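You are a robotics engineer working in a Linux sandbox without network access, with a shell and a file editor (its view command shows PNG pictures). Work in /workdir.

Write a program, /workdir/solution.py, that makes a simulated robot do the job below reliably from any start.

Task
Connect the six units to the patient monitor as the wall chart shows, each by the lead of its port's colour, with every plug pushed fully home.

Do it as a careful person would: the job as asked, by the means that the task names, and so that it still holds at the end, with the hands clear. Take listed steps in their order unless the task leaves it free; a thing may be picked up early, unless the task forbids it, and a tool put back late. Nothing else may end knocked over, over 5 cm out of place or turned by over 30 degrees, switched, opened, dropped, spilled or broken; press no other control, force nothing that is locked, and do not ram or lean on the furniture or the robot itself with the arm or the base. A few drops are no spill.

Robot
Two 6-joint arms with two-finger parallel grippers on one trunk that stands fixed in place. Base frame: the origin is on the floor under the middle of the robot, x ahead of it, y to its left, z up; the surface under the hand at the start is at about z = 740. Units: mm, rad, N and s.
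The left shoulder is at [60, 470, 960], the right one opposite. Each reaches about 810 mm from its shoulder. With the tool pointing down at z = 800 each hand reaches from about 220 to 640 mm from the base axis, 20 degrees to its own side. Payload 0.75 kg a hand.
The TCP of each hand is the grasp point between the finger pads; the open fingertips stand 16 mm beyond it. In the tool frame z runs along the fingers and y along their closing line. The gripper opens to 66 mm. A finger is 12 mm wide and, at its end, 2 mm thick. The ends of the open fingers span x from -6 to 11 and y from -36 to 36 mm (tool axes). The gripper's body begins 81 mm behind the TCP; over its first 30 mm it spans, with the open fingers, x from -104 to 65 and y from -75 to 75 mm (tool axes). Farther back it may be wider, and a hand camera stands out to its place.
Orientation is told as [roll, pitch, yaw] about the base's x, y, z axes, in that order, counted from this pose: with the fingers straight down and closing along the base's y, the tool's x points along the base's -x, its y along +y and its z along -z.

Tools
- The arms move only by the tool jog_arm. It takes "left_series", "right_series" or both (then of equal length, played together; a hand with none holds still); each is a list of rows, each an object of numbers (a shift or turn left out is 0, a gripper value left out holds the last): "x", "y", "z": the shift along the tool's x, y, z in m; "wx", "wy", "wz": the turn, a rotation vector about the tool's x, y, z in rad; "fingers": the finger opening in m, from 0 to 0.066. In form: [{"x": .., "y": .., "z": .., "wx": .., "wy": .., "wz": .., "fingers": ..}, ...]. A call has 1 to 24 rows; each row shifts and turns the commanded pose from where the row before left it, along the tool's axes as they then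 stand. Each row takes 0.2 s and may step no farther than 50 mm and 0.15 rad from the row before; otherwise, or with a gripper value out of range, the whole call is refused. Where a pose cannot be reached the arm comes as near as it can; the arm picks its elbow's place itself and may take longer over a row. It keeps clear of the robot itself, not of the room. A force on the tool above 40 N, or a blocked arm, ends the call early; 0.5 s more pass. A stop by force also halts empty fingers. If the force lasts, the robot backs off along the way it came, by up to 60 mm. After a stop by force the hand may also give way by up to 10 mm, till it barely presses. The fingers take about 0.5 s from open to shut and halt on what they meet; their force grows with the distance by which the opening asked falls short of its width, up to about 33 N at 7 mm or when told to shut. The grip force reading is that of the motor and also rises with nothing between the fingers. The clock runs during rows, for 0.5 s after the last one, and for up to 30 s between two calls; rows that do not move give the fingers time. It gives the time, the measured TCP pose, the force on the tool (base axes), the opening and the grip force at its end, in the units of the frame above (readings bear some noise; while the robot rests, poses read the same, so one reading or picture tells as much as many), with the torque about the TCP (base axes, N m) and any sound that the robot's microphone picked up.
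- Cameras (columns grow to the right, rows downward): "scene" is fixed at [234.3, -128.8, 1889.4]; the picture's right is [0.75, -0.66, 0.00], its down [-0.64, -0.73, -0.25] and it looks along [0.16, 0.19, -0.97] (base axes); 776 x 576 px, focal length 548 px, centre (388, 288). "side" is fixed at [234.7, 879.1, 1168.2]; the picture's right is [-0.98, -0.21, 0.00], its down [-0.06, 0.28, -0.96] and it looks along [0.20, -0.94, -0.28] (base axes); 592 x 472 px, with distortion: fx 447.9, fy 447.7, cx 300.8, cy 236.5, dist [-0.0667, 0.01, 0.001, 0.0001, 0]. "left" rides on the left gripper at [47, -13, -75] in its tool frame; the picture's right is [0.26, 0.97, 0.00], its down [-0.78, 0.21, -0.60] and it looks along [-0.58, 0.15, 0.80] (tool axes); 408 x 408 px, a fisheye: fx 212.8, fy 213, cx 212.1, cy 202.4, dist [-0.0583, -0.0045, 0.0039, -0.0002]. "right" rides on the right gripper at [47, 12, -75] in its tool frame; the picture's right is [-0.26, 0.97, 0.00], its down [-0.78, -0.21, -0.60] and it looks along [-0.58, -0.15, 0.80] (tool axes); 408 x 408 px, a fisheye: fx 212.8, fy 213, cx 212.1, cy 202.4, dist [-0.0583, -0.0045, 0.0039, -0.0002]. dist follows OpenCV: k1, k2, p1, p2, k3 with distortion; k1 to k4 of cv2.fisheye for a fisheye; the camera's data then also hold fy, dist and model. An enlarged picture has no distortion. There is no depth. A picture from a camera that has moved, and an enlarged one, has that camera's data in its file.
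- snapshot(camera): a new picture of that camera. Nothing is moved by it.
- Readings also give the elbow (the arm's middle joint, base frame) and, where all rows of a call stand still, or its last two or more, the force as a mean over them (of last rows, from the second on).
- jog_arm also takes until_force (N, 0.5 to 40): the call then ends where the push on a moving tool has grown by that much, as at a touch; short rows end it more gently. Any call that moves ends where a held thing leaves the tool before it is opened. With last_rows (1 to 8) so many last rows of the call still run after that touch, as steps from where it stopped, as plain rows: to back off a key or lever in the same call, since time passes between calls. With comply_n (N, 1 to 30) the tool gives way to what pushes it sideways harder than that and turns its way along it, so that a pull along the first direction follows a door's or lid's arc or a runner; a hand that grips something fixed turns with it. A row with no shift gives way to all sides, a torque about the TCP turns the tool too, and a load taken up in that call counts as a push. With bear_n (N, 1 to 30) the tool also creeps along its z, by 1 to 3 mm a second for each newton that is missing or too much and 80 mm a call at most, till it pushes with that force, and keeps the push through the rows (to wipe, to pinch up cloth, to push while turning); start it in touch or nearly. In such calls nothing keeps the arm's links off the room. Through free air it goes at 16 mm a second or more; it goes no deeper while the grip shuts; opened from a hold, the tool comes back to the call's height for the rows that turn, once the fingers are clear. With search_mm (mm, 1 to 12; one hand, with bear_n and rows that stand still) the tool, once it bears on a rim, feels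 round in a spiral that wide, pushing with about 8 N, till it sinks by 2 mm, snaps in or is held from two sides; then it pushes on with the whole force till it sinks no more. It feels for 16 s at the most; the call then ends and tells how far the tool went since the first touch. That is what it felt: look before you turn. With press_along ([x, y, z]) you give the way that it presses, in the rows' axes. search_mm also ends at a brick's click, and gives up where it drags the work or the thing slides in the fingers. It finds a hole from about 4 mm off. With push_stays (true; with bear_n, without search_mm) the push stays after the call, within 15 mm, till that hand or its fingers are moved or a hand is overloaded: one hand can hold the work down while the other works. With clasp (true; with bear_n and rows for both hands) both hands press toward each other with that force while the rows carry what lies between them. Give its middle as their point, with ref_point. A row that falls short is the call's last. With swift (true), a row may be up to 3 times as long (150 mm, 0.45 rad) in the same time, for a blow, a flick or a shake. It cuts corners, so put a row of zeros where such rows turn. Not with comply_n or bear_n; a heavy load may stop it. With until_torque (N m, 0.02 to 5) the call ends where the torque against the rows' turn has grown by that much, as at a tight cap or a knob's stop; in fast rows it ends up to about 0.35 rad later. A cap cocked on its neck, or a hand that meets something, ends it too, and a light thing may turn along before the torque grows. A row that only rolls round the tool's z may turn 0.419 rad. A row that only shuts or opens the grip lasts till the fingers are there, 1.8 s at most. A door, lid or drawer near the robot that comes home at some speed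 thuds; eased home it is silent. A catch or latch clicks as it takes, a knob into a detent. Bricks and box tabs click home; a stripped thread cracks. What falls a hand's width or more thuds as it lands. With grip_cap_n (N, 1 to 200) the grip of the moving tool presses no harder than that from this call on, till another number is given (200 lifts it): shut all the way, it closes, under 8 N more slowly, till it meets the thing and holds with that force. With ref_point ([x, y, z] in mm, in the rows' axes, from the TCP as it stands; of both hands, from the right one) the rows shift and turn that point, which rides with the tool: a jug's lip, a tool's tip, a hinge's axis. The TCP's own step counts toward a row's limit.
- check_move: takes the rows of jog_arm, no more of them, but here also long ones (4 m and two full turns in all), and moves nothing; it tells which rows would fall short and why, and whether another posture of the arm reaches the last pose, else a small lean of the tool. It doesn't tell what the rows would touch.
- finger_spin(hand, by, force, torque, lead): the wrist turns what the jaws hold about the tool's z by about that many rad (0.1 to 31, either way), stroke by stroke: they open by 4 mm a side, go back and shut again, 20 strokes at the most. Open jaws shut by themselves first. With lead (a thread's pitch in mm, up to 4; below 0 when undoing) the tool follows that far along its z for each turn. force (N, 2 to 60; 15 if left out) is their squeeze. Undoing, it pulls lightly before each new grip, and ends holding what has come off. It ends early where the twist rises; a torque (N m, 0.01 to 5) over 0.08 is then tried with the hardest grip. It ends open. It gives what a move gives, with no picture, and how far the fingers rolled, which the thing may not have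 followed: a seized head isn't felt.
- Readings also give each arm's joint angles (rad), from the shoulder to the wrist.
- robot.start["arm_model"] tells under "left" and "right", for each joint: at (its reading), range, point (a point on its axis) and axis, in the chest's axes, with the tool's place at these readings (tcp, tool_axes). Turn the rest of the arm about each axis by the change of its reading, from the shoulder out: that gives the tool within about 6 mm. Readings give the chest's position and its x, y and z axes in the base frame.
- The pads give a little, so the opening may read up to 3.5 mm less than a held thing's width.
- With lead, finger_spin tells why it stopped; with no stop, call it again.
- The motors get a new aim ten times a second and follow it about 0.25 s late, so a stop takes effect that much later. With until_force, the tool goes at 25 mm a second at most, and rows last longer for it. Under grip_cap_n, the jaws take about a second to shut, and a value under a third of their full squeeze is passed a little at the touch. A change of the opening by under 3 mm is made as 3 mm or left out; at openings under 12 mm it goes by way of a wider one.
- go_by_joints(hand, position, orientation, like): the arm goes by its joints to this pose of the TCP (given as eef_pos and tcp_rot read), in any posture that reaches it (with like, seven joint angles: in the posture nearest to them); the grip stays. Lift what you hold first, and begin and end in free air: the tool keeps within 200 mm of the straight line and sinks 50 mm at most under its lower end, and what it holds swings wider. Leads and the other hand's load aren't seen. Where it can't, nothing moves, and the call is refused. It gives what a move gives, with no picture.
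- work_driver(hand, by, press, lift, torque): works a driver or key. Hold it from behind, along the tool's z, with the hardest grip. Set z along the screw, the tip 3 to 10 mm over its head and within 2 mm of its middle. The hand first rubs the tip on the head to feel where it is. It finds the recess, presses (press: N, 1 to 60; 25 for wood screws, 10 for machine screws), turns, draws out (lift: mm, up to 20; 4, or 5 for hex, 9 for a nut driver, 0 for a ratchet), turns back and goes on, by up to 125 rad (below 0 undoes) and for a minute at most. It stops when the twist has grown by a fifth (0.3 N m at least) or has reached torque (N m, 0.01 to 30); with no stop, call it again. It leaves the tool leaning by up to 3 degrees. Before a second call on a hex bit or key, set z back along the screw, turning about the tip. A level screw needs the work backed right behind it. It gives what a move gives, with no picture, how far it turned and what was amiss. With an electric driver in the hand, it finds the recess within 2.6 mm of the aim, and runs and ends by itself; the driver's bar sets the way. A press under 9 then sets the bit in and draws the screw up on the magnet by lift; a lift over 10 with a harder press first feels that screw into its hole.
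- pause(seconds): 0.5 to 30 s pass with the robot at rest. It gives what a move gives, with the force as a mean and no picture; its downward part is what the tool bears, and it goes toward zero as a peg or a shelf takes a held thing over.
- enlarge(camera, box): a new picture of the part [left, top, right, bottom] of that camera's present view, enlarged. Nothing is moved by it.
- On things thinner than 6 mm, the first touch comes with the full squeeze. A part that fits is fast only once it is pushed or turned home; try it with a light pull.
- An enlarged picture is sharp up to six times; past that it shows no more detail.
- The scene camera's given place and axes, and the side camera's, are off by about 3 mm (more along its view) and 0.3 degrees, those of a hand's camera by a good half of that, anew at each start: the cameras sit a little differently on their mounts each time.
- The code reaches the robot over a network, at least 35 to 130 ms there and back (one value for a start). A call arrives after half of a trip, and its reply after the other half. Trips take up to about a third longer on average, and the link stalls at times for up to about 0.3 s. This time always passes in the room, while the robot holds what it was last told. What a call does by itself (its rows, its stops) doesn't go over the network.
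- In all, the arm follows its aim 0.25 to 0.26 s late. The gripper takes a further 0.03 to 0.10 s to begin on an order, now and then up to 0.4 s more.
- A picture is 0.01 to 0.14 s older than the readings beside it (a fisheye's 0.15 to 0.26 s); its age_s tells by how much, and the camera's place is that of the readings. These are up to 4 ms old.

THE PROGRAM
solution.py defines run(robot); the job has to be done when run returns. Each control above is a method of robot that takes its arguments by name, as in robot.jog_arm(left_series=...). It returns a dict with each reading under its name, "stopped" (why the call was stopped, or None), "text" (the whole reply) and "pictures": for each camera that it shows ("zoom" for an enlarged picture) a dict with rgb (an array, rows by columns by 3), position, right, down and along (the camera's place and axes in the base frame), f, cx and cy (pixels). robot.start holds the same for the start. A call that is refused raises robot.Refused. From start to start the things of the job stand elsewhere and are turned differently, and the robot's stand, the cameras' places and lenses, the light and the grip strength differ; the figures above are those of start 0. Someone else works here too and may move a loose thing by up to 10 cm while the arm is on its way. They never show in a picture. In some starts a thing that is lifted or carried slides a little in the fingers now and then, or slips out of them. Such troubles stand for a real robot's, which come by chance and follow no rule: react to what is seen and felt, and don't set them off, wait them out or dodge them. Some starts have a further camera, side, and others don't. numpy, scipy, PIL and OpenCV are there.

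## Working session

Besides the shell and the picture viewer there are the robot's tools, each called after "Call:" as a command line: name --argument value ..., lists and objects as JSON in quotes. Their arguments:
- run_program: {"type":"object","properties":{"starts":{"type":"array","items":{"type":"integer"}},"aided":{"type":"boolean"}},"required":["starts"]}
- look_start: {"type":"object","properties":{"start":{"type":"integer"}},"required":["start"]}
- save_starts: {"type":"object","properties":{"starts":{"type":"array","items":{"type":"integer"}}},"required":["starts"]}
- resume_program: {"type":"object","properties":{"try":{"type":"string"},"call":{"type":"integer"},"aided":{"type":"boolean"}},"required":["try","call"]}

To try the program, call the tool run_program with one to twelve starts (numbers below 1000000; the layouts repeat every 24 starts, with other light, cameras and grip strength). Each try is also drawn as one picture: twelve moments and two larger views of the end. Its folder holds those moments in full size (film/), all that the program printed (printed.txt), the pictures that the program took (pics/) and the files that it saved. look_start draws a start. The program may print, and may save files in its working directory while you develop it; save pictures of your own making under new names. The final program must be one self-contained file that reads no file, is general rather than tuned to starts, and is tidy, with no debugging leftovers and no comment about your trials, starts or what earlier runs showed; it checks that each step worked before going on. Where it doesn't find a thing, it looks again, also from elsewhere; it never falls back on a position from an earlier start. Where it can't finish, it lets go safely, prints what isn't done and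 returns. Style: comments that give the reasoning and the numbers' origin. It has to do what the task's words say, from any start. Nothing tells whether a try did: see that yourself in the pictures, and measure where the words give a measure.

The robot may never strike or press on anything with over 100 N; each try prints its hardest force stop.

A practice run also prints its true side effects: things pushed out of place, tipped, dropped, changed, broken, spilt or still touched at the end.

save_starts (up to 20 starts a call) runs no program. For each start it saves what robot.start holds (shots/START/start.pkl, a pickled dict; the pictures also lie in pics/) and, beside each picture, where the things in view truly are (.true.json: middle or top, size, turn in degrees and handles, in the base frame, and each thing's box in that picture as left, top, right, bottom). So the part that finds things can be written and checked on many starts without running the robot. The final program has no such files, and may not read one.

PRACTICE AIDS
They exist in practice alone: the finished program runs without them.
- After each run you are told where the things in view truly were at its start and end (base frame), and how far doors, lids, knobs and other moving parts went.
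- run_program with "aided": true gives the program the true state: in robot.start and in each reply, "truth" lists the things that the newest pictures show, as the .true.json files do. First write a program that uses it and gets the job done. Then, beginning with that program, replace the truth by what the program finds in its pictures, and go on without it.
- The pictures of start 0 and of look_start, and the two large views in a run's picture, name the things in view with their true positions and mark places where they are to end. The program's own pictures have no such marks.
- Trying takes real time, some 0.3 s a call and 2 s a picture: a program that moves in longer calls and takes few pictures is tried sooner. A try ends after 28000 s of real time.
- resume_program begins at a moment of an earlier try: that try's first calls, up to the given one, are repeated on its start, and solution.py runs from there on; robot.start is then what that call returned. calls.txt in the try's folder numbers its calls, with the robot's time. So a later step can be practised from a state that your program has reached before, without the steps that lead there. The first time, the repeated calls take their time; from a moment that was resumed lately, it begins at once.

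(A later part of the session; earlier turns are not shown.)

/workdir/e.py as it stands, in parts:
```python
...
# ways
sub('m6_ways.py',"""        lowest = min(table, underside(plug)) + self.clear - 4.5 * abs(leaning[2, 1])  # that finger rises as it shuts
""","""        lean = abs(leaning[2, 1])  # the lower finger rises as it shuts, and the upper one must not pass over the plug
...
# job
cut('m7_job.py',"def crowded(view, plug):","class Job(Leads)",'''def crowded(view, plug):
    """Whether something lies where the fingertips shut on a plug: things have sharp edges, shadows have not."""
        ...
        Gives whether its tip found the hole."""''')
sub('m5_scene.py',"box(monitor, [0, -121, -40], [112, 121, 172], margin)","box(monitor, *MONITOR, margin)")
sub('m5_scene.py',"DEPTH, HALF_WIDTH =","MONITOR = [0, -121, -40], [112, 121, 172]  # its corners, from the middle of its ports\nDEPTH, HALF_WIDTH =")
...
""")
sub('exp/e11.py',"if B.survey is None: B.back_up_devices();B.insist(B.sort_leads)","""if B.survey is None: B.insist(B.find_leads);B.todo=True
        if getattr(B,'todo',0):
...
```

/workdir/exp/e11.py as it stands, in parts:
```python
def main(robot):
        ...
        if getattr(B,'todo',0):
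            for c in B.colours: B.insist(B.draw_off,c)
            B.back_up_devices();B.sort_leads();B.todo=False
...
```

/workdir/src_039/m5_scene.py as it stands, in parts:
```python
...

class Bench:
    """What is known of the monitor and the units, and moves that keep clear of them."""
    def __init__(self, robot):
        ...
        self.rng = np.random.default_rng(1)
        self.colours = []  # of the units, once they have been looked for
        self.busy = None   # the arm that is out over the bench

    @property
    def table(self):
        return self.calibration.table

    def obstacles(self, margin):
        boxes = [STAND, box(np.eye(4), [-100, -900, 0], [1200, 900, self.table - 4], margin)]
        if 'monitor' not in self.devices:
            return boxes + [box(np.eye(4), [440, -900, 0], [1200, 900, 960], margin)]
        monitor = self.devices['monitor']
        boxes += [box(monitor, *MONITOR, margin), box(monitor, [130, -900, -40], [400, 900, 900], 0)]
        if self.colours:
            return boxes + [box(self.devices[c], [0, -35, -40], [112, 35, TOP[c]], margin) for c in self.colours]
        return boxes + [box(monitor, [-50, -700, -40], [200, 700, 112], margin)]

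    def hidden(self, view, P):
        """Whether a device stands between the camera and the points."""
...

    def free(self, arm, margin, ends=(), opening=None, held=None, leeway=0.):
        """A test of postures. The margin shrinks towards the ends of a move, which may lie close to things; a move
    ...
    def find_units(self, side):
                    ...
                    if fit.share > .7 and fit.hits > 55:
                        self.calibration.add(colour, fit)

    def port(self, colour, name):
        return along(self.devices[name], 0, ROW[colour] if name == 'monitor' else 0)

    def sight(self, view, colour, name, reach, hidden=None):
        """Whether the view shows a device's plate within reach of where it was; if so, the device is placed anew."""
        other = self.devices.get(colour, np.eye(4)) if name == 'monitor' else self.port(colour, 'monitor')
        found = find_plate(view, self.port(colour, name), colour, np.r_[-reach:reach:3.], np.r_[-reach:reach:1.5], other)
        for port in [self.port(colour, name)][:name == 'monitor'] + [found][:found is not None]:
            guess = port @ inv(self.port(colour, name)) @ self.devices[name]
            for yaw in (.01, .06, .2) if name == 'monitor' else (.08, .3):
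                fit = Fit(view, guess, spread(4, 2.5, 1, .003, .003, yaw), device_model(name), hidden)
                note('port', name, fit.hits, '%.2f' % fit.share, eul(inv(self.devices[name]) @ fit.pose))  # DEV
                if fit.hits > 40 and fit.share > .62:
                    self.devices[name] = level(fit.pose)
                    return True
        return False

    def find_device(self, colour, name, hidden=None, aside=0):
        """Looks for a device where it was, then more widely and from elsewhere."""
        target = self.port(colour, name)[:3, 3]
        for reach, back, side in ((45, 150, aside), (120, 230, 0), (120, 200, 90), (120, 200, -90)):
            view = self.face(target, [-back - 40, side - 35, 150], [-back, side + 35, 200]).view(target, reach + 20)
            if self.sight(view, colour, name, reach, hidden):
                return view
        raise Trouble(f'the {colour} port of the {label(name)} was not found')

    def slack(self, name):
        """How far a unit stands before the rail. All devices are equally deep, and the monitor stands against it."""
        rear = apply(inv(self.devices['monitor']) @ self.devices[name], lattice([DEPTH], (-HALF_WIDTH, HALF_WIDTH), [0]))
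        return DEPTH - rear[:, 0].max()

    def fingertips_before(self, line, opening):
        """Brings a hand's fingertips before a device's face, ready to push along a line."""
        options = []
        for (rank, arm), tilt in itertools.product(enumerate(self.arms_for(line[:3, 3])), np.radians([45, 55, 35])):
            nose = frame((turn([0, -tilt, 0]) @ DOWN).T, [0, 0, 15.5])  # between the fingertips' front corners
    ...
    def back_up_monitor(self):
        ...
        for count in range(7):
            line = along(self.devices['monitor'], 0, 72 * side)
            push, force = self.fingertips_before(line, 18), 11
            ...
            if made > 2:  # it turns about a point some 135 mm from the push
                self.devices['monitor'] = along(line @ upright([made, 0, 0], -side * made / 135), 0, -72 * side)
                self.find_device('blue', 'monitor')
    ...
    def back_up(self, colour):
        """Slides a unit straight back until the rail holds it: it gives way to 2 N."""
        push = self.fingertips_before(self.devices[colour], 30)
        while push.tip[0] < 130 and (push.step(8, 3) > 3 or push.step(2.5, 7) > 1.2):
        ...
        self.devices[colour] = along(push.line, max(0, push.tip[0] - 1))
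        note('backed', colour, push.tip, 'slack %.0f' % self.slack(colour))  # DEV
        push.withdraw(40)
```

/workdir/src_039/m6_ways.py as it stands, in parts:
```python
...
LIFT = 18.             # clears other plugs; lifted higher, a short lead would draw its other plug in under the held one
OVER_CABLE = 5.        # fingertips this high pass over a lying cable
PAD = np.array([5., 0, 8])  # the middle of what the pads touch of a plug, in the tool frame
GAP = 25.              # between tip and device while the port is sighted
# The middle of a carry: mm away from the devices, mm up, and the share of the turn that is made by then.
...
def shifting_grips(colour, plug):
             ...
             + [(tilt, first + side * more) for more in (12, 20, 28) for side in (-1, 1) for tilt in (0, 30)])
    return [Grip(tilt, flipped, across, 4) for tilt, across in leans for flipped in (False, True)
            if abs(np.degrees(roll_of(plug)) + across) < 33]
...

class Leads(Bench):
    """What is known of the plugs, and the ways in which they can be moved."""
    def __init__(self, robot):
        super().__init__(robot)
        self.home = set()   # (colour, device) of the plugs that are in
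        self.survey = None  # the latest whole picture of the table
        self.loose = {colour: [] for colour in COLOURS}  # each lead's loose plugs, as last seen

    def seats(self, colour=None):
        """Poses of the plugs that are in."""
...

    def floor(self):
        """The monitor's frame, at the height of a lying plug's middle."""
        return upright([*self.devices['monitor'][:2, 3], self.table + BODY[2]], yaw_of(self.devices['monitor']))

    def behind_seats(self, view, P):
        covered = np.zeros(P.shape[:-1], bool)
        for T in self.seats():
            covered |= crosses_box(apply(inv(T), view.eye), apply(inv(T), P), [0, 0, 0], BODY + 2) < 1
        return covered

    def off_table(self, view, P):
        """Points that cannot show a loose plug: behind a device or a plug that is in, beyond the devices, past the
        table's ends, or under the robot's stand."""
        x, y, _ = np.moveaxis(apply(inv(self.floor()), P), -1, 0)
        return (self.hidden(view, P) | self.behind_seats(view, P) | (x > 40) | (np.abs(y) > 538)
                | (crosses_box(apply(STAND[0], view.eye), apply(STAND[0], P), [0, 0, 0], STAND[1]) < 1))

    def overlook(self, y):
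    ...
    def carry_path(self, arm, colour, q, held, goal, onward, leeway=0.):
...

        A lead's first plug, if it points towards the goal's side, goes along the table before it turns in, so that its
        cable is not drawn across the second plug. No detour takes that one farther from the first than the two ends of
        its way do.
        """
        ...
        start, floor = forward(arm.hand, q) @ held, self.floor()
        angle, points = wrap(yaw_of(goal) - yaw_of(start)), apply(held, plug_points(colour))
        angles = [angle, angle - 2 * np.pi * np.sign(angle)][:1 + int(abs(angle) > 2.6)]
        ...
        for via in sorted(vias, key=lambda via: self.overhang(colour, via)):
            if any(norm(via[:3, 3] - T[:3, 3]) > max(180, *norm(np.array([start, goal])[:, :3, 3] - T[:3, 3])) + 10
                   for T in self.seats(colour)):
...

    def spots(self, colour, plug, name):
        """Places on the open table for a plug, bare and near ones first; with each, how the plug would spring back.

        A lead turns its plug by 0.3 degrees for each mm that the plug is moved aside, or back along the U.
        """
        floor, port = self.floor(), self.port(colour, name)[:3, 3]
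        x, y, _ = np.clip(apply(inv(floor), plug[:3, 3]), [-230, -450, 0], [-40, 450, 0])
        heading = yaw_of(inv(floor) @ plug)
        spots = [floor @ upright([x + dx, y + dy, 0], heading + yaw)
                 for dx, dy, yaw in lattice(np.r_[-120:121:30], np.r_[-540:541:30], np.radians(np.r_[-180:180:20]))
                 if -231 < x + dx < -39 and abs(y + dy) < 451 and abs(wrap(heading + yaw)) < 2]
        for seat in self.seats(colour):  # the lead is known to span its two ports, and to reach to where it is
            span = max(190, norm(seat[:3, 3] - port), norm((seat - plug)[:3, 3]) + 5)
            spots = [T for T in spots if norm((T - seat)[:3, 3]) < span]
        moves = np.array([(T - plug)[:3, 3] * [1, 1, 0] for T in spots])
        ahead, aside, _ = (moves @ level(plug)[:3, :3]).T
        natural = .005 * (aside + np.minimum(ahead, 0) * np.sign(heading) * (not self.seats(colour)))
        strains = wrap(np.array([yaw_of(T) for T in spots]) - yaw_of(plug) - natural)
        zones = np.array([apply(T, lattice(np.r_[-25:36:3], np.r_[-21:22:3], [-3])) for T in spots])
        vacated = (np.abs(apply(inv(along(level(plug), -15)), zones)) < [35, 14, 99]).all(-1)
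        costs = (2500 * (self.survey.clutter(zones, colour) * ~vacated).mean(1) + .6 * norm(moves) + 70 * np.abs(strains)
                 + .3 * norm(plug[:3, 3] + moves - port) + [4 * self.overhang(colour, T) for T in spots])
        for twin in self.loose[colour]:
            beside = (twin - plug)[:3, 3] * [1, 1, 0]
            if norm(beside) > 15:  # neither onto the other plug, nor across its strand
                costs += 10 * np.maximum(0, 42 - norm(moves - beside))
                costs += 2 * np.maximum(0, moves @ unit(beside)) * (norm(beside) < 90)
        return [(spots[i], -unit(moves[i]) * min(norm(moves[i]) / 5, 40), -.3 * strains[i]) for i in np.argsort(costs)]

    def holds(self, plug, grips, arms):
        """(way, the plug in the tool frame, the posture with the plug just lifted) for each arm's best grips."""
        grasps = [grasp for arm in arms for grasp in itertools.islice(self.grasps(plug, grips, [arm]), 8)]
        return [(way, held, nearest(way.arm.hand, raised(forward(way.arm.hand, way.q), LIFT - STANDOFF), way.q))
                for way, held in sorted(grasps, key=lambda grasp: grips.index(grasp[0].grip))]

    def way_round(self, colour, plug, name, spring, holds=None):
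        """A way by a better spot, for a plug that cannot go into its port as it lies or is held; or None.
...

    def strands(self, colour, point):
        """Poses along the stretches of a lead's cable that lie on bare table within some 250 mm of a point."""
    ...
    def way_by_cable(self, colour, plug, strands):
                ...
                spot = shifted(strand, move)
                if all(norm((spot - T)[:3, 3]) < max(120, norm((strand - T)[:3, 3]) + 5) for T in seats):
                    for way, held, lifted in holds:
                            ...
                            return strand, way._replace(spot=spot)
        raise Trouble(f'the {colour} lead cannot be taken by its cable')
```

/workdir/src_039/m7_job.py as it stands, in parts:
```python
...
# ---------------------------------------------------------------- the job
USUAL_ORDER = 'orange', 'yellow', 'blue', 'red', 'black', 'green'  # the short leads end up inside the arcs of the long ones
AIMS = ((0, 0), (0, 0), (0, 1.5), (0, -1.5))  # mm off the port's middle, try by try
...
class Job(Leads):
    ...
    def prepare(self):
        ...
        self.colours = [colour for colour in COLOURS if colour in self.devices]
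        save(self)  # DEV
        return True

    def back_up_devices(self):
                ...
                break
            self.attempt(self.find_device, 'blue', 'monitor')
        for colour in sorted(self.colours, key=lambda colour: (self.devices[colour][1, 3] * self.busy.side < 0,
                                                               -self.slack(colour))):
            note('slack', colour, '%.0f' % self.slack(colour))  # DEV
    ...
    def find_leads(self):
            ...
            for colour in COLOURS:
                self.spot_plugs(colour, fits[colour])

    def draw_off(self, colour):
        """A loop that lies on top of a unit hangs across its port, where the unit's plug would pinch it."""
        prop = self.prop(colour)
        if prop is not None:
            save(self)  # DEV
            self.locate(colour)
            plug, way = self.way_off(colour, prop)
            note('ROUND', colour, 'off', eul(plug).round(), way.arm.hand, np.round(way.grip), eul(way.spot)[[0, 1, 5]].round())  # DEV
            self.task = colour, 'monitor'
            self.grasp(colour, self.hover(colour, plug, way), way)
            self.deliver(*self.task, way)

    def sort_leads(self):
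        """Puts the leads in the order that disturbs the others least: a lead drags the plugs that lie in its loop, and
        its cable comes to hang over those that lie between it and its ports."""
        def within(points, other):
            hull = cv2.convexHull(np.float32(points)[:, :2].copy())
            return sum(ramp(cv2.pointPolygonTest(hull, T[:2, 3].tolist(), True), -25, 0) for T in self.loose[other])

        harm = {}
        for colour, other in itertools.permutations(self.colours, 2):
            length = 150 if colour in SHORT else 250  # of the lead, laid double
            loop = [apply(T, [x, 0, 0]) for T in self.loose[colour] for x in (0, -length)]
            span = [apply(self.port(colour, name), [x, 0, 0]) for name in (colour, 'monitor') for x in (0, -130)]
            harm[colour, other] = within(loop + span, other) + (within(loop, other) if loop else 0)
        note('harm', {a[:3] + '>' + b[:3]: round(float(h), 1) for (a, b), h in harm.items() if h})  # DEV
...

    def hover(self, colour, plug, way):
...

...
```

View /workdir/v/a.png

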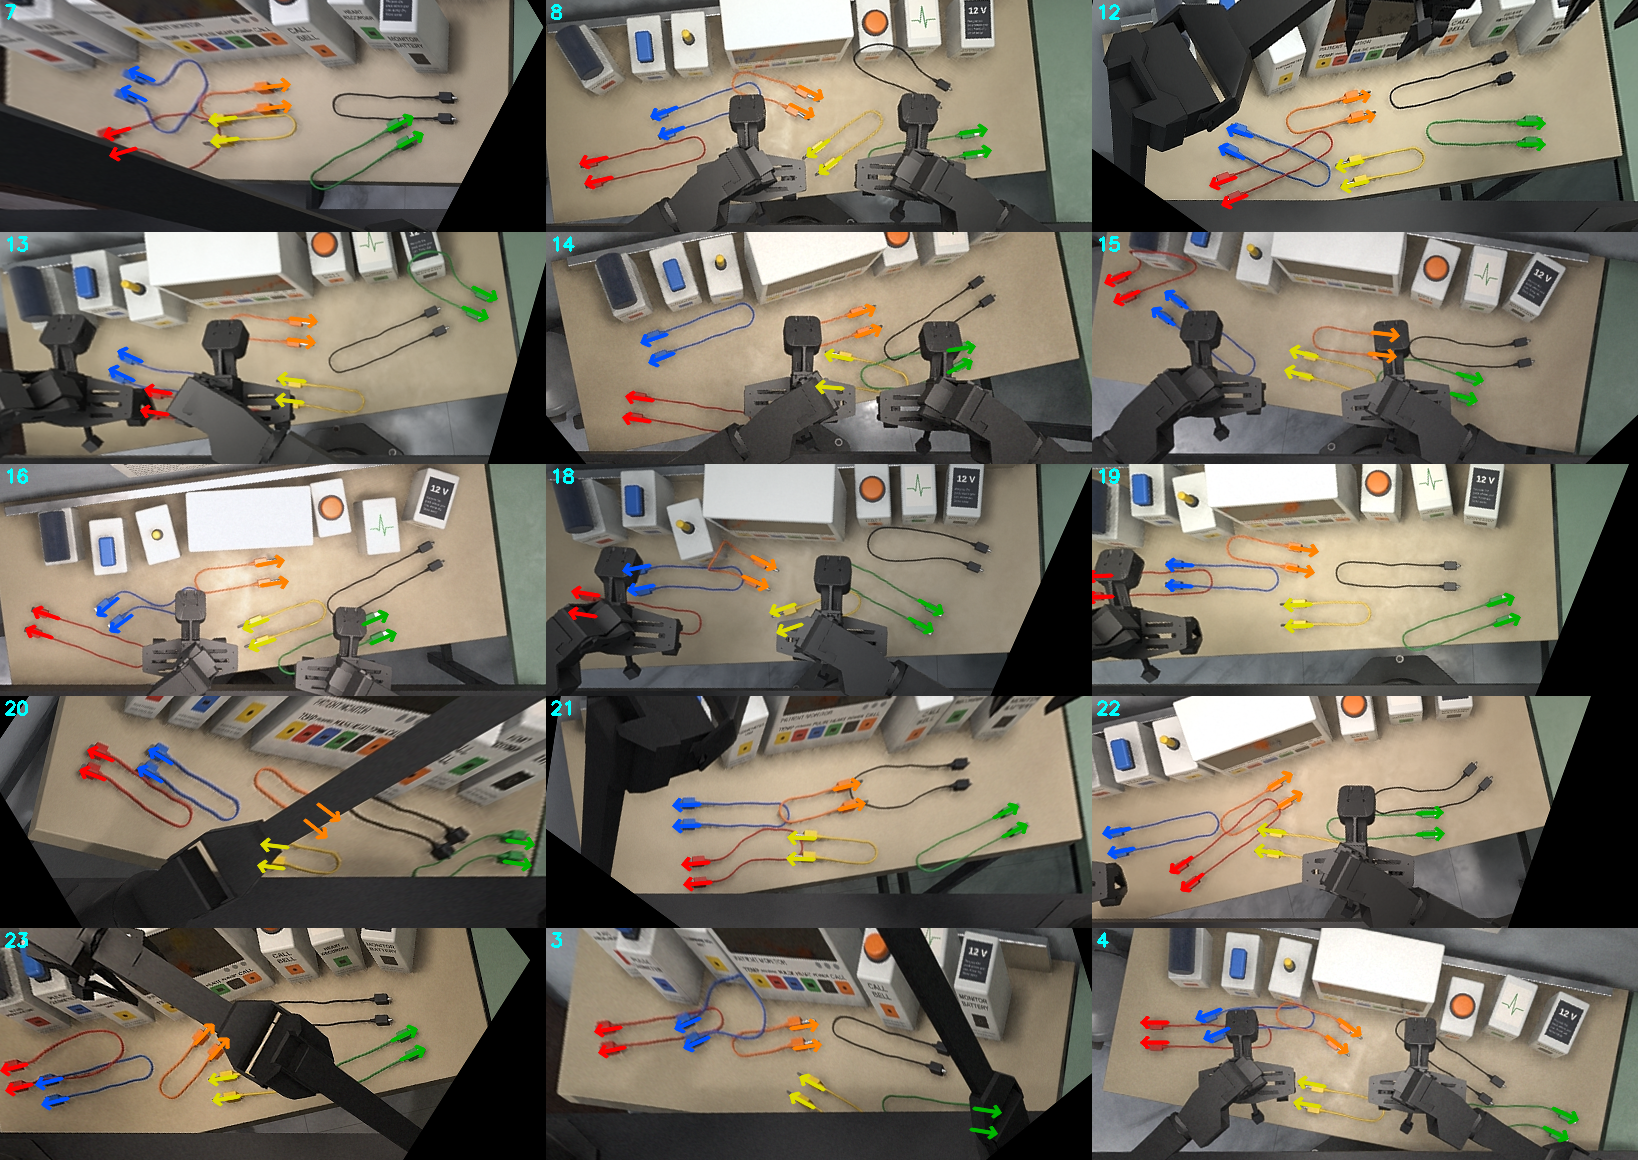

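```bash
cd /workdir && cat > t34.py <<'E'
from rec import *
for d in sorted(glob.glob('runs/%s_*'%sys.argv[1])):
    R=Rec(d[5:]);B=R.state(0);B.loose={c:[] for c in COLOURS}
    end=min(R.calls('ROUND|backed'))
    for l in R.notes:
        m=re.match(r'(\d+)\s+fit (\w+) (\d+) (\S+) (\[.*\])',l)
        if m and int(m[1])<=end and float(m[4])>.7:
            T=fromeul(np.array(eval(m[5]),float))
            if all(norm((T-o)[:3,3])>15 for o in B.loose[m[2]]): B.loose[m[2]].append(T)
    out=[]
    for c in COLOURS:
        for T in B.loose[c]:
            s=np.r_[40:231:5];P=apply(level(T),lattice(-s,[0],[0]))
            for n in COLOURS:
                x,y,_=apply(inv(B.devices[n]),P).T;i=(x>10)&(x<DEPTH)&(abs(y)<HALF_WIDTH+10)
                if i.any(): out.append('%s>%s from %d deep %d z%d p%d r%d'%(c[:3],n[:3],s[i][0],x[i].max(),T[2,3]-B.table,eul(T)[4],eul(T)[3]))
    print(int(d.split('start')[1])%24,' | '.join(out))
E
OMP_NUM_THREADS=1 python3 t34.py 039; ./nt.sh 039_start42 50 140 "  fit\|push\| port \|slack\|beside\| near \|standoff\|in hand\|pivoted\|backed\|shut 16\|CHECK" | tail -8
```

```text
0 
2 ora>yel from 210 deep 20 z7 p1 r-2
3 
4 blu>yel from 210 deep 14 z7 p0 r1 | blu>yel from 145 deep 63 z8 p-2 r3 | ora>yel from 130 deep 58 z17 p-20 r-10
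6 gre>gre from 225 deep 13 z7 p1 r-2 | gre>bla from 90 deep 39 z7 p1 r-2
7 blu>yel from 95 deep 106 z7 p0 r-2 | blu>blu from 45 deep 10 z7 p0 r-2
8 bla>ora from 205 deep 14 z8 p2 r1 | bla>ora from 140 deep 63 z7 p1 r1 | ora>yel from 195 deep 31 z7 p0 r0 | ora>yel from 215 deep 70 z14 p1 r-2
9 
13 gre>gre from 190 deep 34 z7 p0 r-2
15 
17 gre>gre from 200 deep 54 z7 p1 r-3 | gre>bla from 125 deep 40 z7 p1 r-3 | gre>gre from 230 deep 10 z7 p2 r-2
18 blu>yel from 120 deep 21 z8 p-2 r2 | bla>gre from 190 deep 11 z8 p3 r-2 | bla>ora from 205 deep 29 z8 p3 r-2 | ora>yel from 120 deep 34 z7 p1 r0 | ora>yel from 80 deep 89 z7 p0 r0 | ora>blu from 205 deep 29 z7 p0 r0
63 ROUND blue off [384 389 745 -4 3 102] left [20 0 0 4] [297 453 102]
```

```bash
cd /workdir && cat > t35.py <<'E'
from rec import *
ims=[]
for d in sorted(glob.glob('runs/%s_*'%sys.argv[1])):
    R=Rec(d[5:]);B=R.state(0);out=[]
    for l in R.notes:
        m=re.match(r'(\d+) (red|blue|yellow|orange|green|black) (\d+) \[',l)
        if m and int(m[3])>55:
            n=m[2];v=R.view(int(m[1]));T=B.devices[n]
            z,y=np.meshgrid(np.r_[60:17:-1.],np.r_[40:-41:-1.],indexing='ij');P=apply(T,np.stack([0*y,y,z],-1))
            uv=v.project(P);seen=v.inside(uv)&~v.behind_fingers(uv)
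            c={k:cv2.erode(np.float32(v.cover(P,k)*seen),np.ones((3,3))).sum() for k in COLOURS}
            t=' '.join('%s%d'%(k[:3],a) for k,a in c.items() if a>8)
            if t: 
                out.append('%s(%d%%): %s'%(n[:3],100*seen.mean(),t))
                z,y=np.meshgrid(np.r_[90:-50:-1.],np.r_[60:-60:-1.],indexing='ij');im=np.uint8(v.sample(v.project(apply(T,np.stack([0*y,y,z],-1))),v.rgb)[:,:,::-1]).copy();cv2.putText(im,str(int(d.split('start')[1])%24),(2,135),0,.5,(0,0,255),1);ims.append(im)
    print(int(d.split('start')[1])%24,' | '.join(out))
mont(ims,12,'v/a.png')
E
OMP_NUM_THREADS=1 python3 t35.py 039
```

```text
0 gre(63%): bla153 | ora(100%): bla60 | bla(100%): bla38 | yel(100%): bla202 | blu(85%): bla124
2 gre(100%): bla40 | yel(100%): bla68 | blu(100%): bla22 | red(100%): bla38
3 gre(58%): bla69 | bla(100%): bla148 | blu(100%): bla13
4 gre(80%): bla113 | ora(100%): bla10 | bla(100%): bla12 | yel(58%): bla8
6 gre(58%): bla129 | ora(100%): bla121 | bla(100%): gre69 bla22 | blu(87%): bla164 | red(100%): bla127
7 gre(100%): bla20 | yel(100%): bla247 | blu(100%): bla197 | red(100%): bla101
8 gre(100%): bla131 | ora(72%): bla166 | yel(100%): bla78 | blu(88%): bla105 | red(100%): bla84
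9 ora(88%): bla10 | bla(100%): bla39 | yel(100%): bla50 | red(98%): bla116 | blu(100%): bla61
13 gre(88%): bla12 | ora(100%): bla219 | bla(100%): gre41 | red(100%): bla193
15 gre(53%): bla242 | ora(100%): bla220 | bla(100%): bla50 | blu(100%): red86 bla112
17 gre(65%): bla167 | ora(100%): bla88 | bla(100%): gre63 bla106 | yel(100%): bla252 | blu(72%): bla73
18 gre(52%): bla23 | ora(100%): bla209 | red(100%): bla99
```

View /workdir/v/a.png

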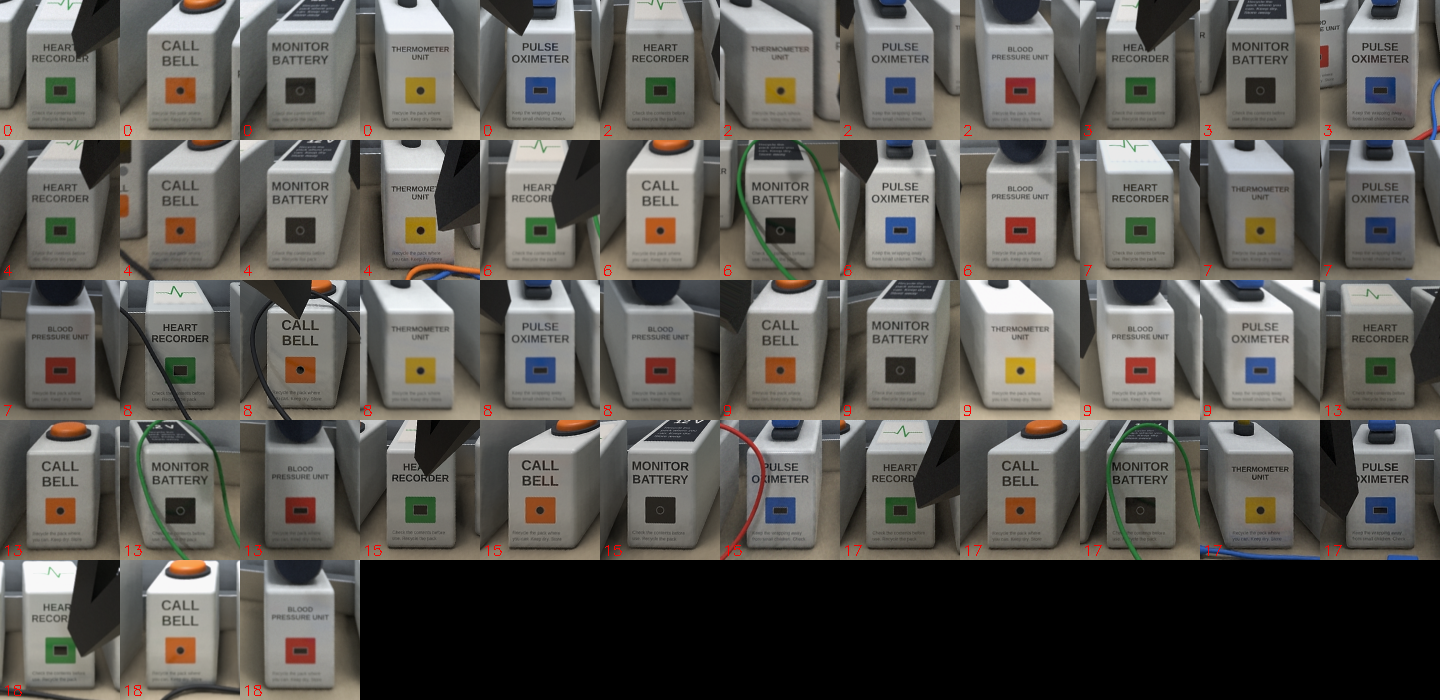

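```bash
cd /workdir && cat ed.py && cat > /tmp/p1.py <<'E'
from ed import *
f='m5_scene.py'
sub(f,'''        self.colours = []  # of the units, once they have been looked for
        self.busy = None   # the arm that is out over the bench
''','''        self.colours = []    # of the units, once they have been looked for
        self.busy = None     # the arm that is out over the bench
        self.home = set()    # (colour, device) of the plugs that are in
        self.draped = set()  # the leads whose loops lie on a unit
        self.backed = None   # the monitor's pose once it stands against the rail
''')
sub(f,'''    def obstacles(self, margin):
''','''    @property
    def bench(self):
        """The frame along which rail and wall run."""
        return self.devices['monitor'] if self.backed is None else self.backed

    def port(self, colour, name):
        return along(self.devices[name], 0, ROW[colour] if name == 'monitor' else 0)

    def seats(self, colour=None):
        """Poses of the plugs that are in."""
        return [along(self.port(*key), -BODY[0]) for key in sorted(self.home) if colour in (None, key[0])]

    def obstacles(self, margin):
''')
cut(f,"        monitor = self.devices['monitor']\n        boxes +=","    def hidden",'''        boxes += [box(self.devices['monitor'], *MONITOR, margin), box(self.bench, [130, -900, -40], [400, 900, 900], 0)]
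        boxes += [box(T, [-30, -9, -7], BODY, min(margin, 12)) for T in self.seats()]
        if self.colours:
            return boxes + [box(self.devices[c], [0, -35, -40], [112, 35, TOP[c]], margin) for c in self.colours]
        return boxes + [box(self.bench, [-50, -700, -40], [200, 700, 112], margin)]

''')
sub(f,'''    def free(self, arm,''','''    def behind_seats(self, view, P):
        covered = np.zeros(P.shape[:-1], bool)
        for T in self.seats():
            covered |= crosses_box(apply(inv(T), view.eye), apply(inv(T), P), [0, 0, 0], BODY + 2) < 1
        return covered

    def free(self, arm,''')
cut(f,"                        self.calibration.add(colour, fit)\n","    def fingertips_before",'''                        self.calibration.add(colour, fit)
                        self.draped |= cables_before(view, fit.pose)

    def sight(self, view, colour, name, reach, hidden):
        """Whether the view shows a device's plate within reach of where it was; if so, the device is placed anew."""
        port = self.port(colour, name)
        other = self.devices.get(colour, np.eye(4)) if name == 'monitor' else self.port(colour, 'monitor')
        found = find_plate(view, port, colour, np.r_[-reach:reach:3.], np.r_[-reach:reach:1.5], other)
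        guesses = [] if found is None else [found @ inv(port) @ self.devices[name]]
        if name == 'monitor':
            row = find_row(view, self.table + PORT_HEIGHT)
            turned = [nudge(T, np.r_[yaw * ROW[colour], 0, 0, 0, 0, yaw]) for T in guesses for yaw in (.2, -.2, .4, -.4)]
            guesses = [self.devices[name]] + guesses + [row] * (row is not None) + turned * (reach > 60)
        for guess, yaw in itertools.product(guesses, (.01, .06, .2) if name == 'monitor' else (.08, .3)):
            fit = Fit(view, guess, spread(4, 2.5, 1, .003, .003, yaw), device_model(name), hidden)
            note('port', name, fit.hits, '%.2f' % fit.share, eul(inv(self.devices[name]) @ fit.pose))  # DEV
            if fit.hits > 40 and fit.share > .62:
                self.devices[name] = level(fit.pose)
                return True
        return False

    def find_device(self, colour, name, aside=0):
        """Looks for a device where it was, then more widely and from elsewhere."""
        target = self.port(colour, name)[:3, 3]
        for reach, back, side in ((45, 150, aside), (120, 230, 0), (120, 200, 90), (120, 200, -90)):
            view = self.face(target, [-back - 40, side - 35, 150], [-back, side + 35, 200]).view(target, reach + 20)
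            if self.sight(view, colour, name, reach, self.behind_seats):
                return view
        raise Trouble(f'the {colour} port of the {label(name)} was not found')

    def slack(self, name):
        """How far a device stands before the rail; all are equally deep. A unit may bear on it by one corner."""
        corners = lattice([DEPTH], np.array([-1, 1]) * (MONITOR[1][1] if name == 'monitor' else HALF_WIDTH), [0])
        gaps = DEPTH - apply(inv(self.bench) @ self.devices[name], corners)[:, 0]
        return gaps.max() if name == 'monitor' else gaps.min()

''')
sub(f,'''class Bench:''','''def cables_before(view, device):
    """The colours that cross the upper part of a unit's face. Black cannot be told from its lettering."""
    P = apply(device, lattice([0], np.r_[-40:41], np.r_[18:61]).reshape(81, -1, 3))
    seen = view.inside(view.project(P))
    return {colour for colour in HUE if cv2.erode(np.float32(view.cover(P, colour) * seen), np.ones((3, 3))).sum() > 15}


class Bench:''')
sub(f,"line = along(self.devices['monitor'], 0, 72 * side)","line = along(self.devices['monitor'], 0, 72 * side, 20)  # above the plugs")
sub(f,"-side * made / 135), 0, -72 * side)","-side * made / 135), 0, -72 * side, -20)")
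cut(f,"        push = self.fingertips_before(self.devices[colour], 30)","        note('backed', colour",'''        height = 13 * ((colour, colour) in self.home)  # just above its plug
        push = self.fingertips_before(raised(self.devices[colour], height), 30)
        while push.tip[0] < 130 and (push.step(8, 3) > 3 or push.step(2.5, 7) > 1.2):
            pass
        self.devices[colour] = along(push.line, max(0, push.tip[0] - 1), 0, -height)
''')
s=open('src/'+f).read().rstrip('\n')+'''

    def settle(self, colour, name):
        """Finds a device anew, and backs it up if a lead has drawn it off the rail."""
        self.find_device(colour, name)
        if name == 'monitor' and self.slack(name) > 15:
            self.back_up_monitor()
        elif name != 'monitor' and self.slack(name) > (25 if (colour, name) in self.home else 8):
            self.back_up(name)
'''
open('src/'+f,'w').write(s)

f='m6_ways.py'
cut(f,"        self.home = set()   #","        self.survey = None","")
cut(f,"    def seats(self","    def off_table",'''    def floor(self):
        """The bench's frame, at the height of a lying plug's middle."""
        return upright([*self.bench[:2, 3], self.table + BODY[2]], yaw_of(self.bench))

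    def side(self, colour):
        return np.sign(self.devices[colour][1, 3] - self.bench[1, 3])

    def heading(self, colour, plug):
        """How far a plug is turned from the ports. A lead starts out pointing to its unit's side, so a plug that points
        at the robot is taken to have come round by that side; turned on instead of back, it would twist its lead."""
        return self.side(colour) + wrap(yaw_of(plug) - yaw_of(self.bench) - self.side(colour))

    def arc(self, colour):
        """The corners of the area over which a connected lead hangs."""
        return [apply(self.port(colour, name), [x, 0, 0]) for name in (colour, 'monitor') for x in (0, -130)]

''')
sub(f,'''class Leads(Bench):''','''def depth_in(corners, T):
    """How far a place lies within the outline of some points, seen from above; below 0 outside."""
    return cv2.pointPolygonTest(cv2.convexHull(np.float32(corners)[:, :2].copy()), T[:2, 3].tolist(), True)


def swung(T, angle):
    return [T @ upright([0, 0, 0], side * angle) for side in (-1, 1)]


class Leads(Bench):''')
sub(f,"OVER_CABLE = 5.        # fingertips this high pass over a lying cable\n","OVER_CABLE = 5.        # fingertips this high pass over a lying cable\nHIGH_GRIP = 6.5        # a plug rides up by about 3 mm when the hand pivots on it\n")
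sub(f,"[Grip(tilt, flipped, across, 4) for tilt","[Grip(tilt, flipped, across, HIGH_GRIP) for tilt")
sub(f,'''        A lead's first plug, if it points towards the goal's side, goes along the table before it turns in, so that its
        cable is not drawn across the second plug. No detour takes that one farther from the first than the two ends of
        its way do.''','''        A lead's first plug, if it is bound for a unit and points that way, goes along the table before it turns in, so
        that its cable is not drawn across the second plug. No detour takes that one farther from the first than the two
        ends of its way do.''')
cut(f,"        angle, points = wrap(","            if any(norm(via",'''        angle, points = self.heading(colour, goal) - self.heading(colour, start), apply(held, plug_points(colour))
        angles = [angle] * int(abs(angle) < 4.5) + [angle - 2 * np.pi * np.sign(angle)] * int(abs(angle) > 3.3)
        middle = (start + goal)[:3, 3] / 2
        detours = [(middle - away * floor[:3, 0] + [0, 0, up], share) for away, up, share in DETOURS]
        (x, y, _), (_, y_goal, _) = apply(inv(floor), np.array([start, goal])[:, :3, 3])
        if not self.seats(colour) and abs(y_goal) > MONITOR[1][1] and (y_goal - y) * (start[:3, 0] @ floor[:3, 1]) > 40:
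            detours[:0] = [(apply(floor, [min(x + nearer, -80), y_goal, LIFT + 5]), share)
                           for share in (.4, .15, .8) for nearer in (30, 0, 70)]
        vias = []
        for angle in angles:
            vias += sorted((upright(point, yaw_of(start) + share * angle) for point, share in detours
                            if max(share, 1 - share) * abs(angle) < 3), key=lambda via: self.overhang(colour, via))
        for via in vias:
''')
cut(f,"    def spots(self","    def holds",'''    def spots(self, colour, plug, name):
        """Places on the open table for a plug, bare and near ones first; with each, where the plug would come to rest
        if it were let go, or None if it would spring round.

        A lead is a springy U. It turns its plug by 0.3 degrees for each mm that the plug is moved aside, or back along
        the U, takes back nearly all of any other turn, and draws the plug back by a quarter of its way.
        """
        floor, port, heading = self.floor(), self.port(colour, name)[:3, 3], self.heading(colour, plug)
        x, y, _ = np.clip(apply(inv(floor), plug[:3, 3]), [-230, -480, 0], [-40, 480, 0])
        spots = [floor @ upright([x + dx, y + dy, 0], heading + yaw)
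                 for dx, dy, yaw in lattice(np.r_[-150:121:30], np.r_[-570:571:30], np.radians(np.r_[-180:180:20]))
                 if -231 < x + dx < -39 and abs(y + dy) < 481 and abs(wrap(heading + yaw)) < 2]
        for seat in self.seats(colour):  # the lead is known to span its two ports, and to reach to where it is
            span = max(190, norm(seat[:3, 3] - port), norm((seat - plug)[:3, 3]) + 5)
            spots = [T for T in spots if norm((T - seat)[:3, 3]) < span]
        moves = np.array([(T - plug)[:3, 3] * [1, 1, 0] for T in spots])
        ahead, aside, _ = (moves @ level(plug)[:3, :3]).T
        natural = .005 * (aside + np.minimum(ahead, 0) * np.sign(heading) * (not self.seats(colour)))
        strains = wrap(np.array([yaw_of(T) for T in spots]) - yaw_of(floor)) - heading - natural
        zones = np.array([apply(T, lattice(np.r_[-25:36:3], np.r_[-21:22:3], [-3])) for T in spots])
        vacated = (np.abs(apply(inv(along(level(plug), -15)), zones)) < [35, 14, 99]).all(-1)
        costs = (2500 * (self.survey.clutter(zones, colour) * ~vacated).mean(1) + .6 * norm(moves) + 70 * np.abs(strains)
                 + .3 * norm(plug[:3, 3] + moves - port) + [4 * self.overhang(colour, T) for T in spots])
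        for arc in (self.arc(other) for other in self.colours if len(self.seats(other)) == 2):
            costs += 200 * ramp(np.array([depth_in(arc, T) for T in spots]), -15, 25)
        for twin in self.loose[colour]:
            beside = (twin - plug)[:3, 3] * [1, 1, 0]
            if norm(beside) > 15:  # neither onto the other plug, nor across its strand
                costs += 10 * np.maximum(0, 42 - norm(moves - beside))
                costs += 2 * np.maximum(0, moves @ unit(beside)) * (norm(beside) < 90)
        kept = 1 - np.minimum(.25, 55 / (norm(moves) + 1))
        rests = [upright(plug[:3, 3] + share * move, yaw_of(plug) + share * angle + .15 * strain)
                 if abs(strain) < .45 else None for share, move, angle, strain in zip(kept, moves, natural, strains)]
        return [(spots[i], rests[i]) for i in np.argsort(costs)]

''')
cut(f,"    def way_round","    def strands",'''    def way_to(self, colour, holds, spot):
        """The first of the holds by which the spot can be reached, or None."""
        return next((way._replace(spot=spot) for way, held, lifted in holds
                     if self.carry_path(way.arm, colour, lifted, *self.landing(held, spot))), None)

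    def takers(self, colour, name):
        """The arms that reach a port."""
        square = inv(Grip(45, False, 0, 1).pose(self.floor(), self.table)) @ self.floor()
        return [arm for arm in self.arms if any(arm.postures(onward[-1] @ inv(held)) for held, _, onward
                                                in itertools.islice(self.approaches(arm, square, colour, name), 2))]

    def way_by_pivot(self, colour, plug, name, holds=None):
        """A way to a spot where the hand pivots on the plug into a grip that takes it to its port; or None."""
        takers = self.takers(colour, name)
        holds = holds or self.holds(plug, [grip for grip in shifting_grips(colour, plug) if not grip.flipped], takers)
        takers = [arm for arm in takers if any(way.arm is arm for way, _, _ in holds)]
        for spot, _ in self.spots(colour, plug, name) if takers else ():
            arms = [arm for arm in takers if all(any(self.ways_in(colour, T, name, [arm])) for T in swung(spot, .06))]
            onward = sorted(self.ways_in(colour, spot, name, arms), key=lambda option: option[0])
            for way, held, lifted in holds if onward else ():
                path = self.carry_path(way.arm, colour, lifted, *self.landing(held, spot))
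                for _, then in onward if path else ():
                    pivot = then.arm is way.arm and way.arm.follow(
                        path[-1], [then.grip.pose(spot, self.table), forward(way.arm.hand, then.q)])
                    if (pivot and norm(pivot[-1] - then.q) < .1 and min(abs(q[4]) for q in pivot) > .15
                            and self.free(way.arm, 0, opening=RELEASE_OPENING)(np.array(pivot)).all()):
                        return way._replace(spot=spot, then=then.grip)
        return None

    def way_by_release(self, colour, plug, name, holds=None):
        """A way to a spot where the plug is let go, and where an arm that reaches its port can take it even if it swings
        by 25 degrees; or None."""
        takers, least = self.takers(colour, name), 0 if holds else 40
        holds = holds or self.holds(plug, shifting_grips(colour, plug), self.arms)
        grips = [Grip(tilt, False, 0, HIGH_GRIP) for tilt in (20, 0, 45)]
        for spot, rest in self.spots(colour, plug, name) if holds else ():
            if (rest is not None and norm((spot - plug)[:2, 3]) >= least
                    and all(any(self.grasps(T, grips, takers)) for T in swung(rest, .44) + [rest, spot])
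                    and (way := self.way_to(colour, holds, spot))):
                return way
        return None

    def way(self, colour, plug, name):
        """The way that disturbs the lead least: straight in, else with a new grip on the way, else with the hand
        leaning far over, else by letting the plug go where a hand can take it better."""
        def way_in(leans):
            return min(self.ways_in(colour, plug, name, self.arms, leans), key=lambda option: option[0], default=[None])[-1]
        return (way_in(2) or self.way_by_pivot(colour, plug, name) or way_in(4)
                or self.way_by_release(colour, plug, name))

    def runs_into_unit(self, colour):
        """Whether a lead's plugs point so that its loop must lie on top of a unit."""
        points = np.reshape([apply(T, lattice(np.r_[-40:-191:-10], [0], [0])) for T in self.loose[colour]], (-1, 3))
        return any((np.abs(apply(inv(along(self.devices[name], 70)), points))[:, :2] < [40, HALF_WIDTH + 10]).all(1).any()
                   for name in self.colours)

    def way_off(self, colour):
        """(plug, way) that draws a loop off a unit: a plug goes towards the robot and turns along the table."""
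        plugs = sorted(self.loose[colour], key=lambda T: T[:3, 3] @ self.bench[:3, 0])
        for gain, plug in itertools.product((100, 70, 40), plugs):
            holds = self.holds(plug, shifting_grips(colour, plug), self.arms)
            for spot, _ in self.spots(colour, plug, colour):
                x, y, _ = (spot - plug)[:3, 3] @ self.bench[:3, :3]
                if (x < -gain and abs(y) < 65 and abs(self.heading(colour, spot)) < 1.6
                        and (way := self.way_to(colour, holds, spot))):
                    return plug, way
        raise Trouble(f'the {colour} lead cannot be drawn off the unit that it lies on')

''')
cut(f,"                if all(norm((spot - T)[:3, 3]) < max(120","        raise Trouble(f'the {colour} lead cannot be taken",'''                if (all(norm((spot - T)[:3, 3]) < max(120, norm((strand - T)[:3, 3]) + 5) for T in seats)
                        and (way := self.way_to(colour, holds, spot))):
                    return strand, way
''')

f='m7_job.py'
sub(f,"USUAL_ORDER = 'orange', 'yellow', 'blue', 'red', 'black', 'green'  # the short leads end up inside the arcs of the long ones","USUAL_ORDER = 'orange', 'yellow', 'blue', 'red', 'black', 'green'  # on each side, from the units towards the robot")
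sub(f,'''            self.attempt(self.find_device, 'blue', 'monitor')
''','''            self.attempt(self.find_device, 'blue', 'monitor')
        self.backed = self.devices['monitor']
''')
cut(f,"                self.spot_plugs(colour, fits[colour])\n","    def hover",'''                self.spot_plugs(colour, fits[colour])
        if self.runs_into_unit('black'):
            self.draped.add('black')

    def draw_off(self, colour):
        """A loop that lies on top of a unit hangs across its port, and would catch on its corner."""
        save(self)  # DEV
        self.locate(colour)
        plug, way = self.way_off(colour)
        note('ROUND', colour, 'off', eul(plug).round(), way.arm.hand, np.round(way.grip), eul(way.spot)[[0, 1, 5]].round())  # DEV
        self.task = colour, 'monitor'
        self.grasp(colour, self.hover(colour, plug, way), way)
        self.deliver(*self.task, way)
        self.attempt(self.locate, colour)

    def sort_leads(self):
        """Puts the leads in the order that disturbs the others least: a lead drags the plugs that lie in its loop, and
        its cable comes to hang over those that lie between it and its ports. One that was drawn off a unit lies on top.

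        Else the short leads go first, as they end up inside the arcs of the long ones; then the side whose arm is
        farther from the monitor, as its plugs may have to be laid out for the other arm.
        """
        def within(corners, other):
            return sum(ramp(depth_in(corners, T), -25, 0) for T in self.loose[other]) if corners else 0

        harm, far_side = {}, -np.sign(apply(self.bench, [-155, 0, 0])[1])
        for colour, other in itertools.permutations(self.colours, 2):
            length = 150 if colour in SHORT else 250  # of the lead, laid double
            loop = [apply(T, [x, 0, 0]) for T in self.loose[colour] for x in (0, -length)]
            below = other in self.draped and colour not in SHORT and self.side(colour) == self.side(other)
            harm[colour, other] = within(loop + self.arc(colour), other) + within(loop, other) + 1.5 * below
        note('harm', {a[:3] + '>' + b[:3]: round(float(h), 1) for (a, b), h in harm.items() if h})  # DEV
        usual = sorted(self.colours, key=lambda c: (c not in SHORT and self.side(c) != far_side, USUAL_ORDER.index(c)))
        self.colours = min(itertools.permutations(usual),
                           key=lambda order: round(sum(harm[pair] for pair in itertools.combinations(order, 2)), 1))
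        note('ORDER', self.colours)  # DEV

''')
sub(f,"            grip = grip._replace(clear=OVER_CABLE)\n        arm.glide(shifted","            grip = grip._replace(clear=max(grip.clear, OVER_CABLE))\n        arm.glide(shifted")
sub(f,"    def set_down(self, colour, way):","    def set_down(self, colour, name, way):")
sub(f,'''spring away, yet the table keeps it level."""''','''spring away, yet the table keeps it level. If it has tipped up all the same, the hand would meet the monitor, so
        the fingers open just enough for it to drop flat."""''')
sub(f,"arm.glide(raised(tool, 3))","arm.glide(raised(tool, 2))")
sub(f,'''eul(inv(tool) @ arm.pose).round(1))  # DEV
        arm.grip(0)
''','''eul(inv(tool) @ arm.pose).round(1))  # DEV
        arm.grip(0)
        self.inspect(arm, colour)
        if name == 'monitor' and (arm.pose @ arm.held)[2, 0] > .06:
            note('RESEAT')  # DEV
            arm.grip(way.then.width + 4)
            self.shut_on(arm, colour, plug, way.then)
''')
sub(f,"self.set_down(colour, way)\n                    if not way.then","self.set_down(colour, name, way)\n                    if not way.then")
sub(f,"return self.set_down(colour, way)","return self.set_down(colour, name, way)")
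sub(f,"skew = wrap(yaw_of(push.line) - yaw_of(self.devices['monitor']))","skew = wrap(yaw_of(push.line) - yaw_of(self.bench)) * (name != 'monitor')")
sub(f,'''until it snaps or the hand is about to touch the monitor.
        Gives whether its tip found the hole."""''','''until it snaps, the device slides aside or the hand is about to
        touch the monitor. Gives whether its tip found the hole."""''')
sub(f,'''                return False
            force, length =''','''                return False
            if abs(push.tip[1]) > 6 and push.tip[0] > FOUND[colour] + 2:
                break
            force, length =''')
sub(f,"self.find_device(colour, name, self.behind_seats, (0, 60, -60)[look % 3])","self.find_device(colour, name, (0, 60, -60)[look % 3])")
sub(f,"self.push_again(colour, name, fit)","self.push_again(colour, name, fit, pushes)")
cut(f,"    def push_again","        if not ways:",'''    def push_again(self, colour, name, fit, second):
        """The arm whose shoulder is nearer the port's axis pushes straighter, so it has the first try. A hand that
        cannot lean with a rolled plug takes it over its corners."""
        self.task, roll = (colour, name), np.degrees(roll_of(fit.pose))
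        square = min((0, 90, -90), key=lambda across: abs(roll + across)) if colour in ROUND else 0
        grips = [Grip(tilt, False, square - share * (roll + square), OVER_CABLE)
                 for share in (0, .5, 1) for tilt in (45, 52)]
        arms = sorted(self.arms, key=lambda arm: abs(apply(inv(level(fit.pose)), SHOULDER[arm.hand])[1]), reverse=second)
        ways = [way for arm in arms for way, _ in self.grasps(fit.pose, grips, [arm])]
''')
cut(f,"    def way_down","    def deliver",'''    def way_down(self, arm, colour, name, pivot):
        arguments = colour, arm.pose @ arm.held, name, [(Way(arm, None, None), arm.held, arm.q)]
        return pivot and self.way_by_pivot(*arguments) or self.way_by_release(*arguments)

''')
sub(f,"1 if outward > 30 else -1","1 if outward > -70 else -1")
sub(f,'''the left port. The farther port comes first: the other plug then trails on the side of its own port, and the two
        strands never cross."""''','''the left port. The monitor comes first, unless the lead lies well beyond it, away from its unit: the other plug
        then trails on the side of its own port, and the two strands never cross."""''')
sub(f,'''                slid = apply(inv(arm.held), PAD)[0] > 4  # pivoting mends only its pitch
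                way = self.way_down(arm, colour, name, .5 * slid)''','''                way = self.way_down(arm, colour, name, apply(inv(arm.held), PAD)[0] < 4)  # pivoting mends no slide''')
cut(f,"        if (colour, colour) not in self.home:\n            self.find_device","        pairs = self.pairs","        self.settle(colour, colour)\n")
sub(f,"self.way_down(arm, colour, name, .5) or next((\n                Way(arm, None, None, spot) for spot, _, _ in","self.way_down(arm, colour, name, False) or next((\n                Way(arm, None, None, spot) for spot, _ in")
sub(f,'''            if troubles >= 2 and len(self.seats(colour)) < 2:
                save(self)  # DEV
                self.attempt(self.tug, colour)
''','''            if troubles >= 2 and len(self.seats(colour)) < 2:
                save(self)  # DEV
                self.attempt(self.tug, colour)
            if troubles:
                self.attempt(self.settle, colour, 'monitor')
''')
sub(f,'''            save(self)  # DEV
            for key in sorted(self.home''','''            save(self)  # DEV
            self.attempt(self.settle, 'blue', 'monitor')
            for key in sorted(self.home''')
sub(f,'''        for colour in job.colours:
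            job.insist(job.draw_off, colour)''','''        for colour in sorted(job.draped.intersection(job.colours)):
            job.insist(job.draw_off, colour)''')
sub('exp/e11.py',"for c in B.colours: B.insist(B.draw_off,c)","for c in sorted(B.draped): B.insist(B.draw_off,c)")
E
PYTHONPATH=. python3 /tmp/p1.py && python3 build.py common e11 && grep -n "way_round\|\.prop(\|devices\['monitor'\]" src/m6* src/m7*
```

```text
def sub(f,a,b,n=1):
    f='/workdir/src/'+f if '/' not in f else '/workdir/'+f
    s=open(f).read();assert s.count(a)==n,(f,s.count(a),a[:60]);open(f,'w').write(s.replace(a,b))
def cut(f,a,b,new):
    f='/workdir/src/'+f if '/' not in f else '/workdir/'+f
    s=open(f).read();i=s.index(a);j=s.index(b,i) if b else len(s);open(f,'w').write(s[:i]+new+s[j:])
2297 lines
src/m7_job.py:70:        self.backed = self.devices['monitor']
src/m7_job.py:265:        monitor = [box(self.devices['monitor'], *MONITOR, 0)]
src/m7_job.py:360:        monitor_is_left = self.devices['monitor'][1, 3] > self.devices[colour][1, 3]
```

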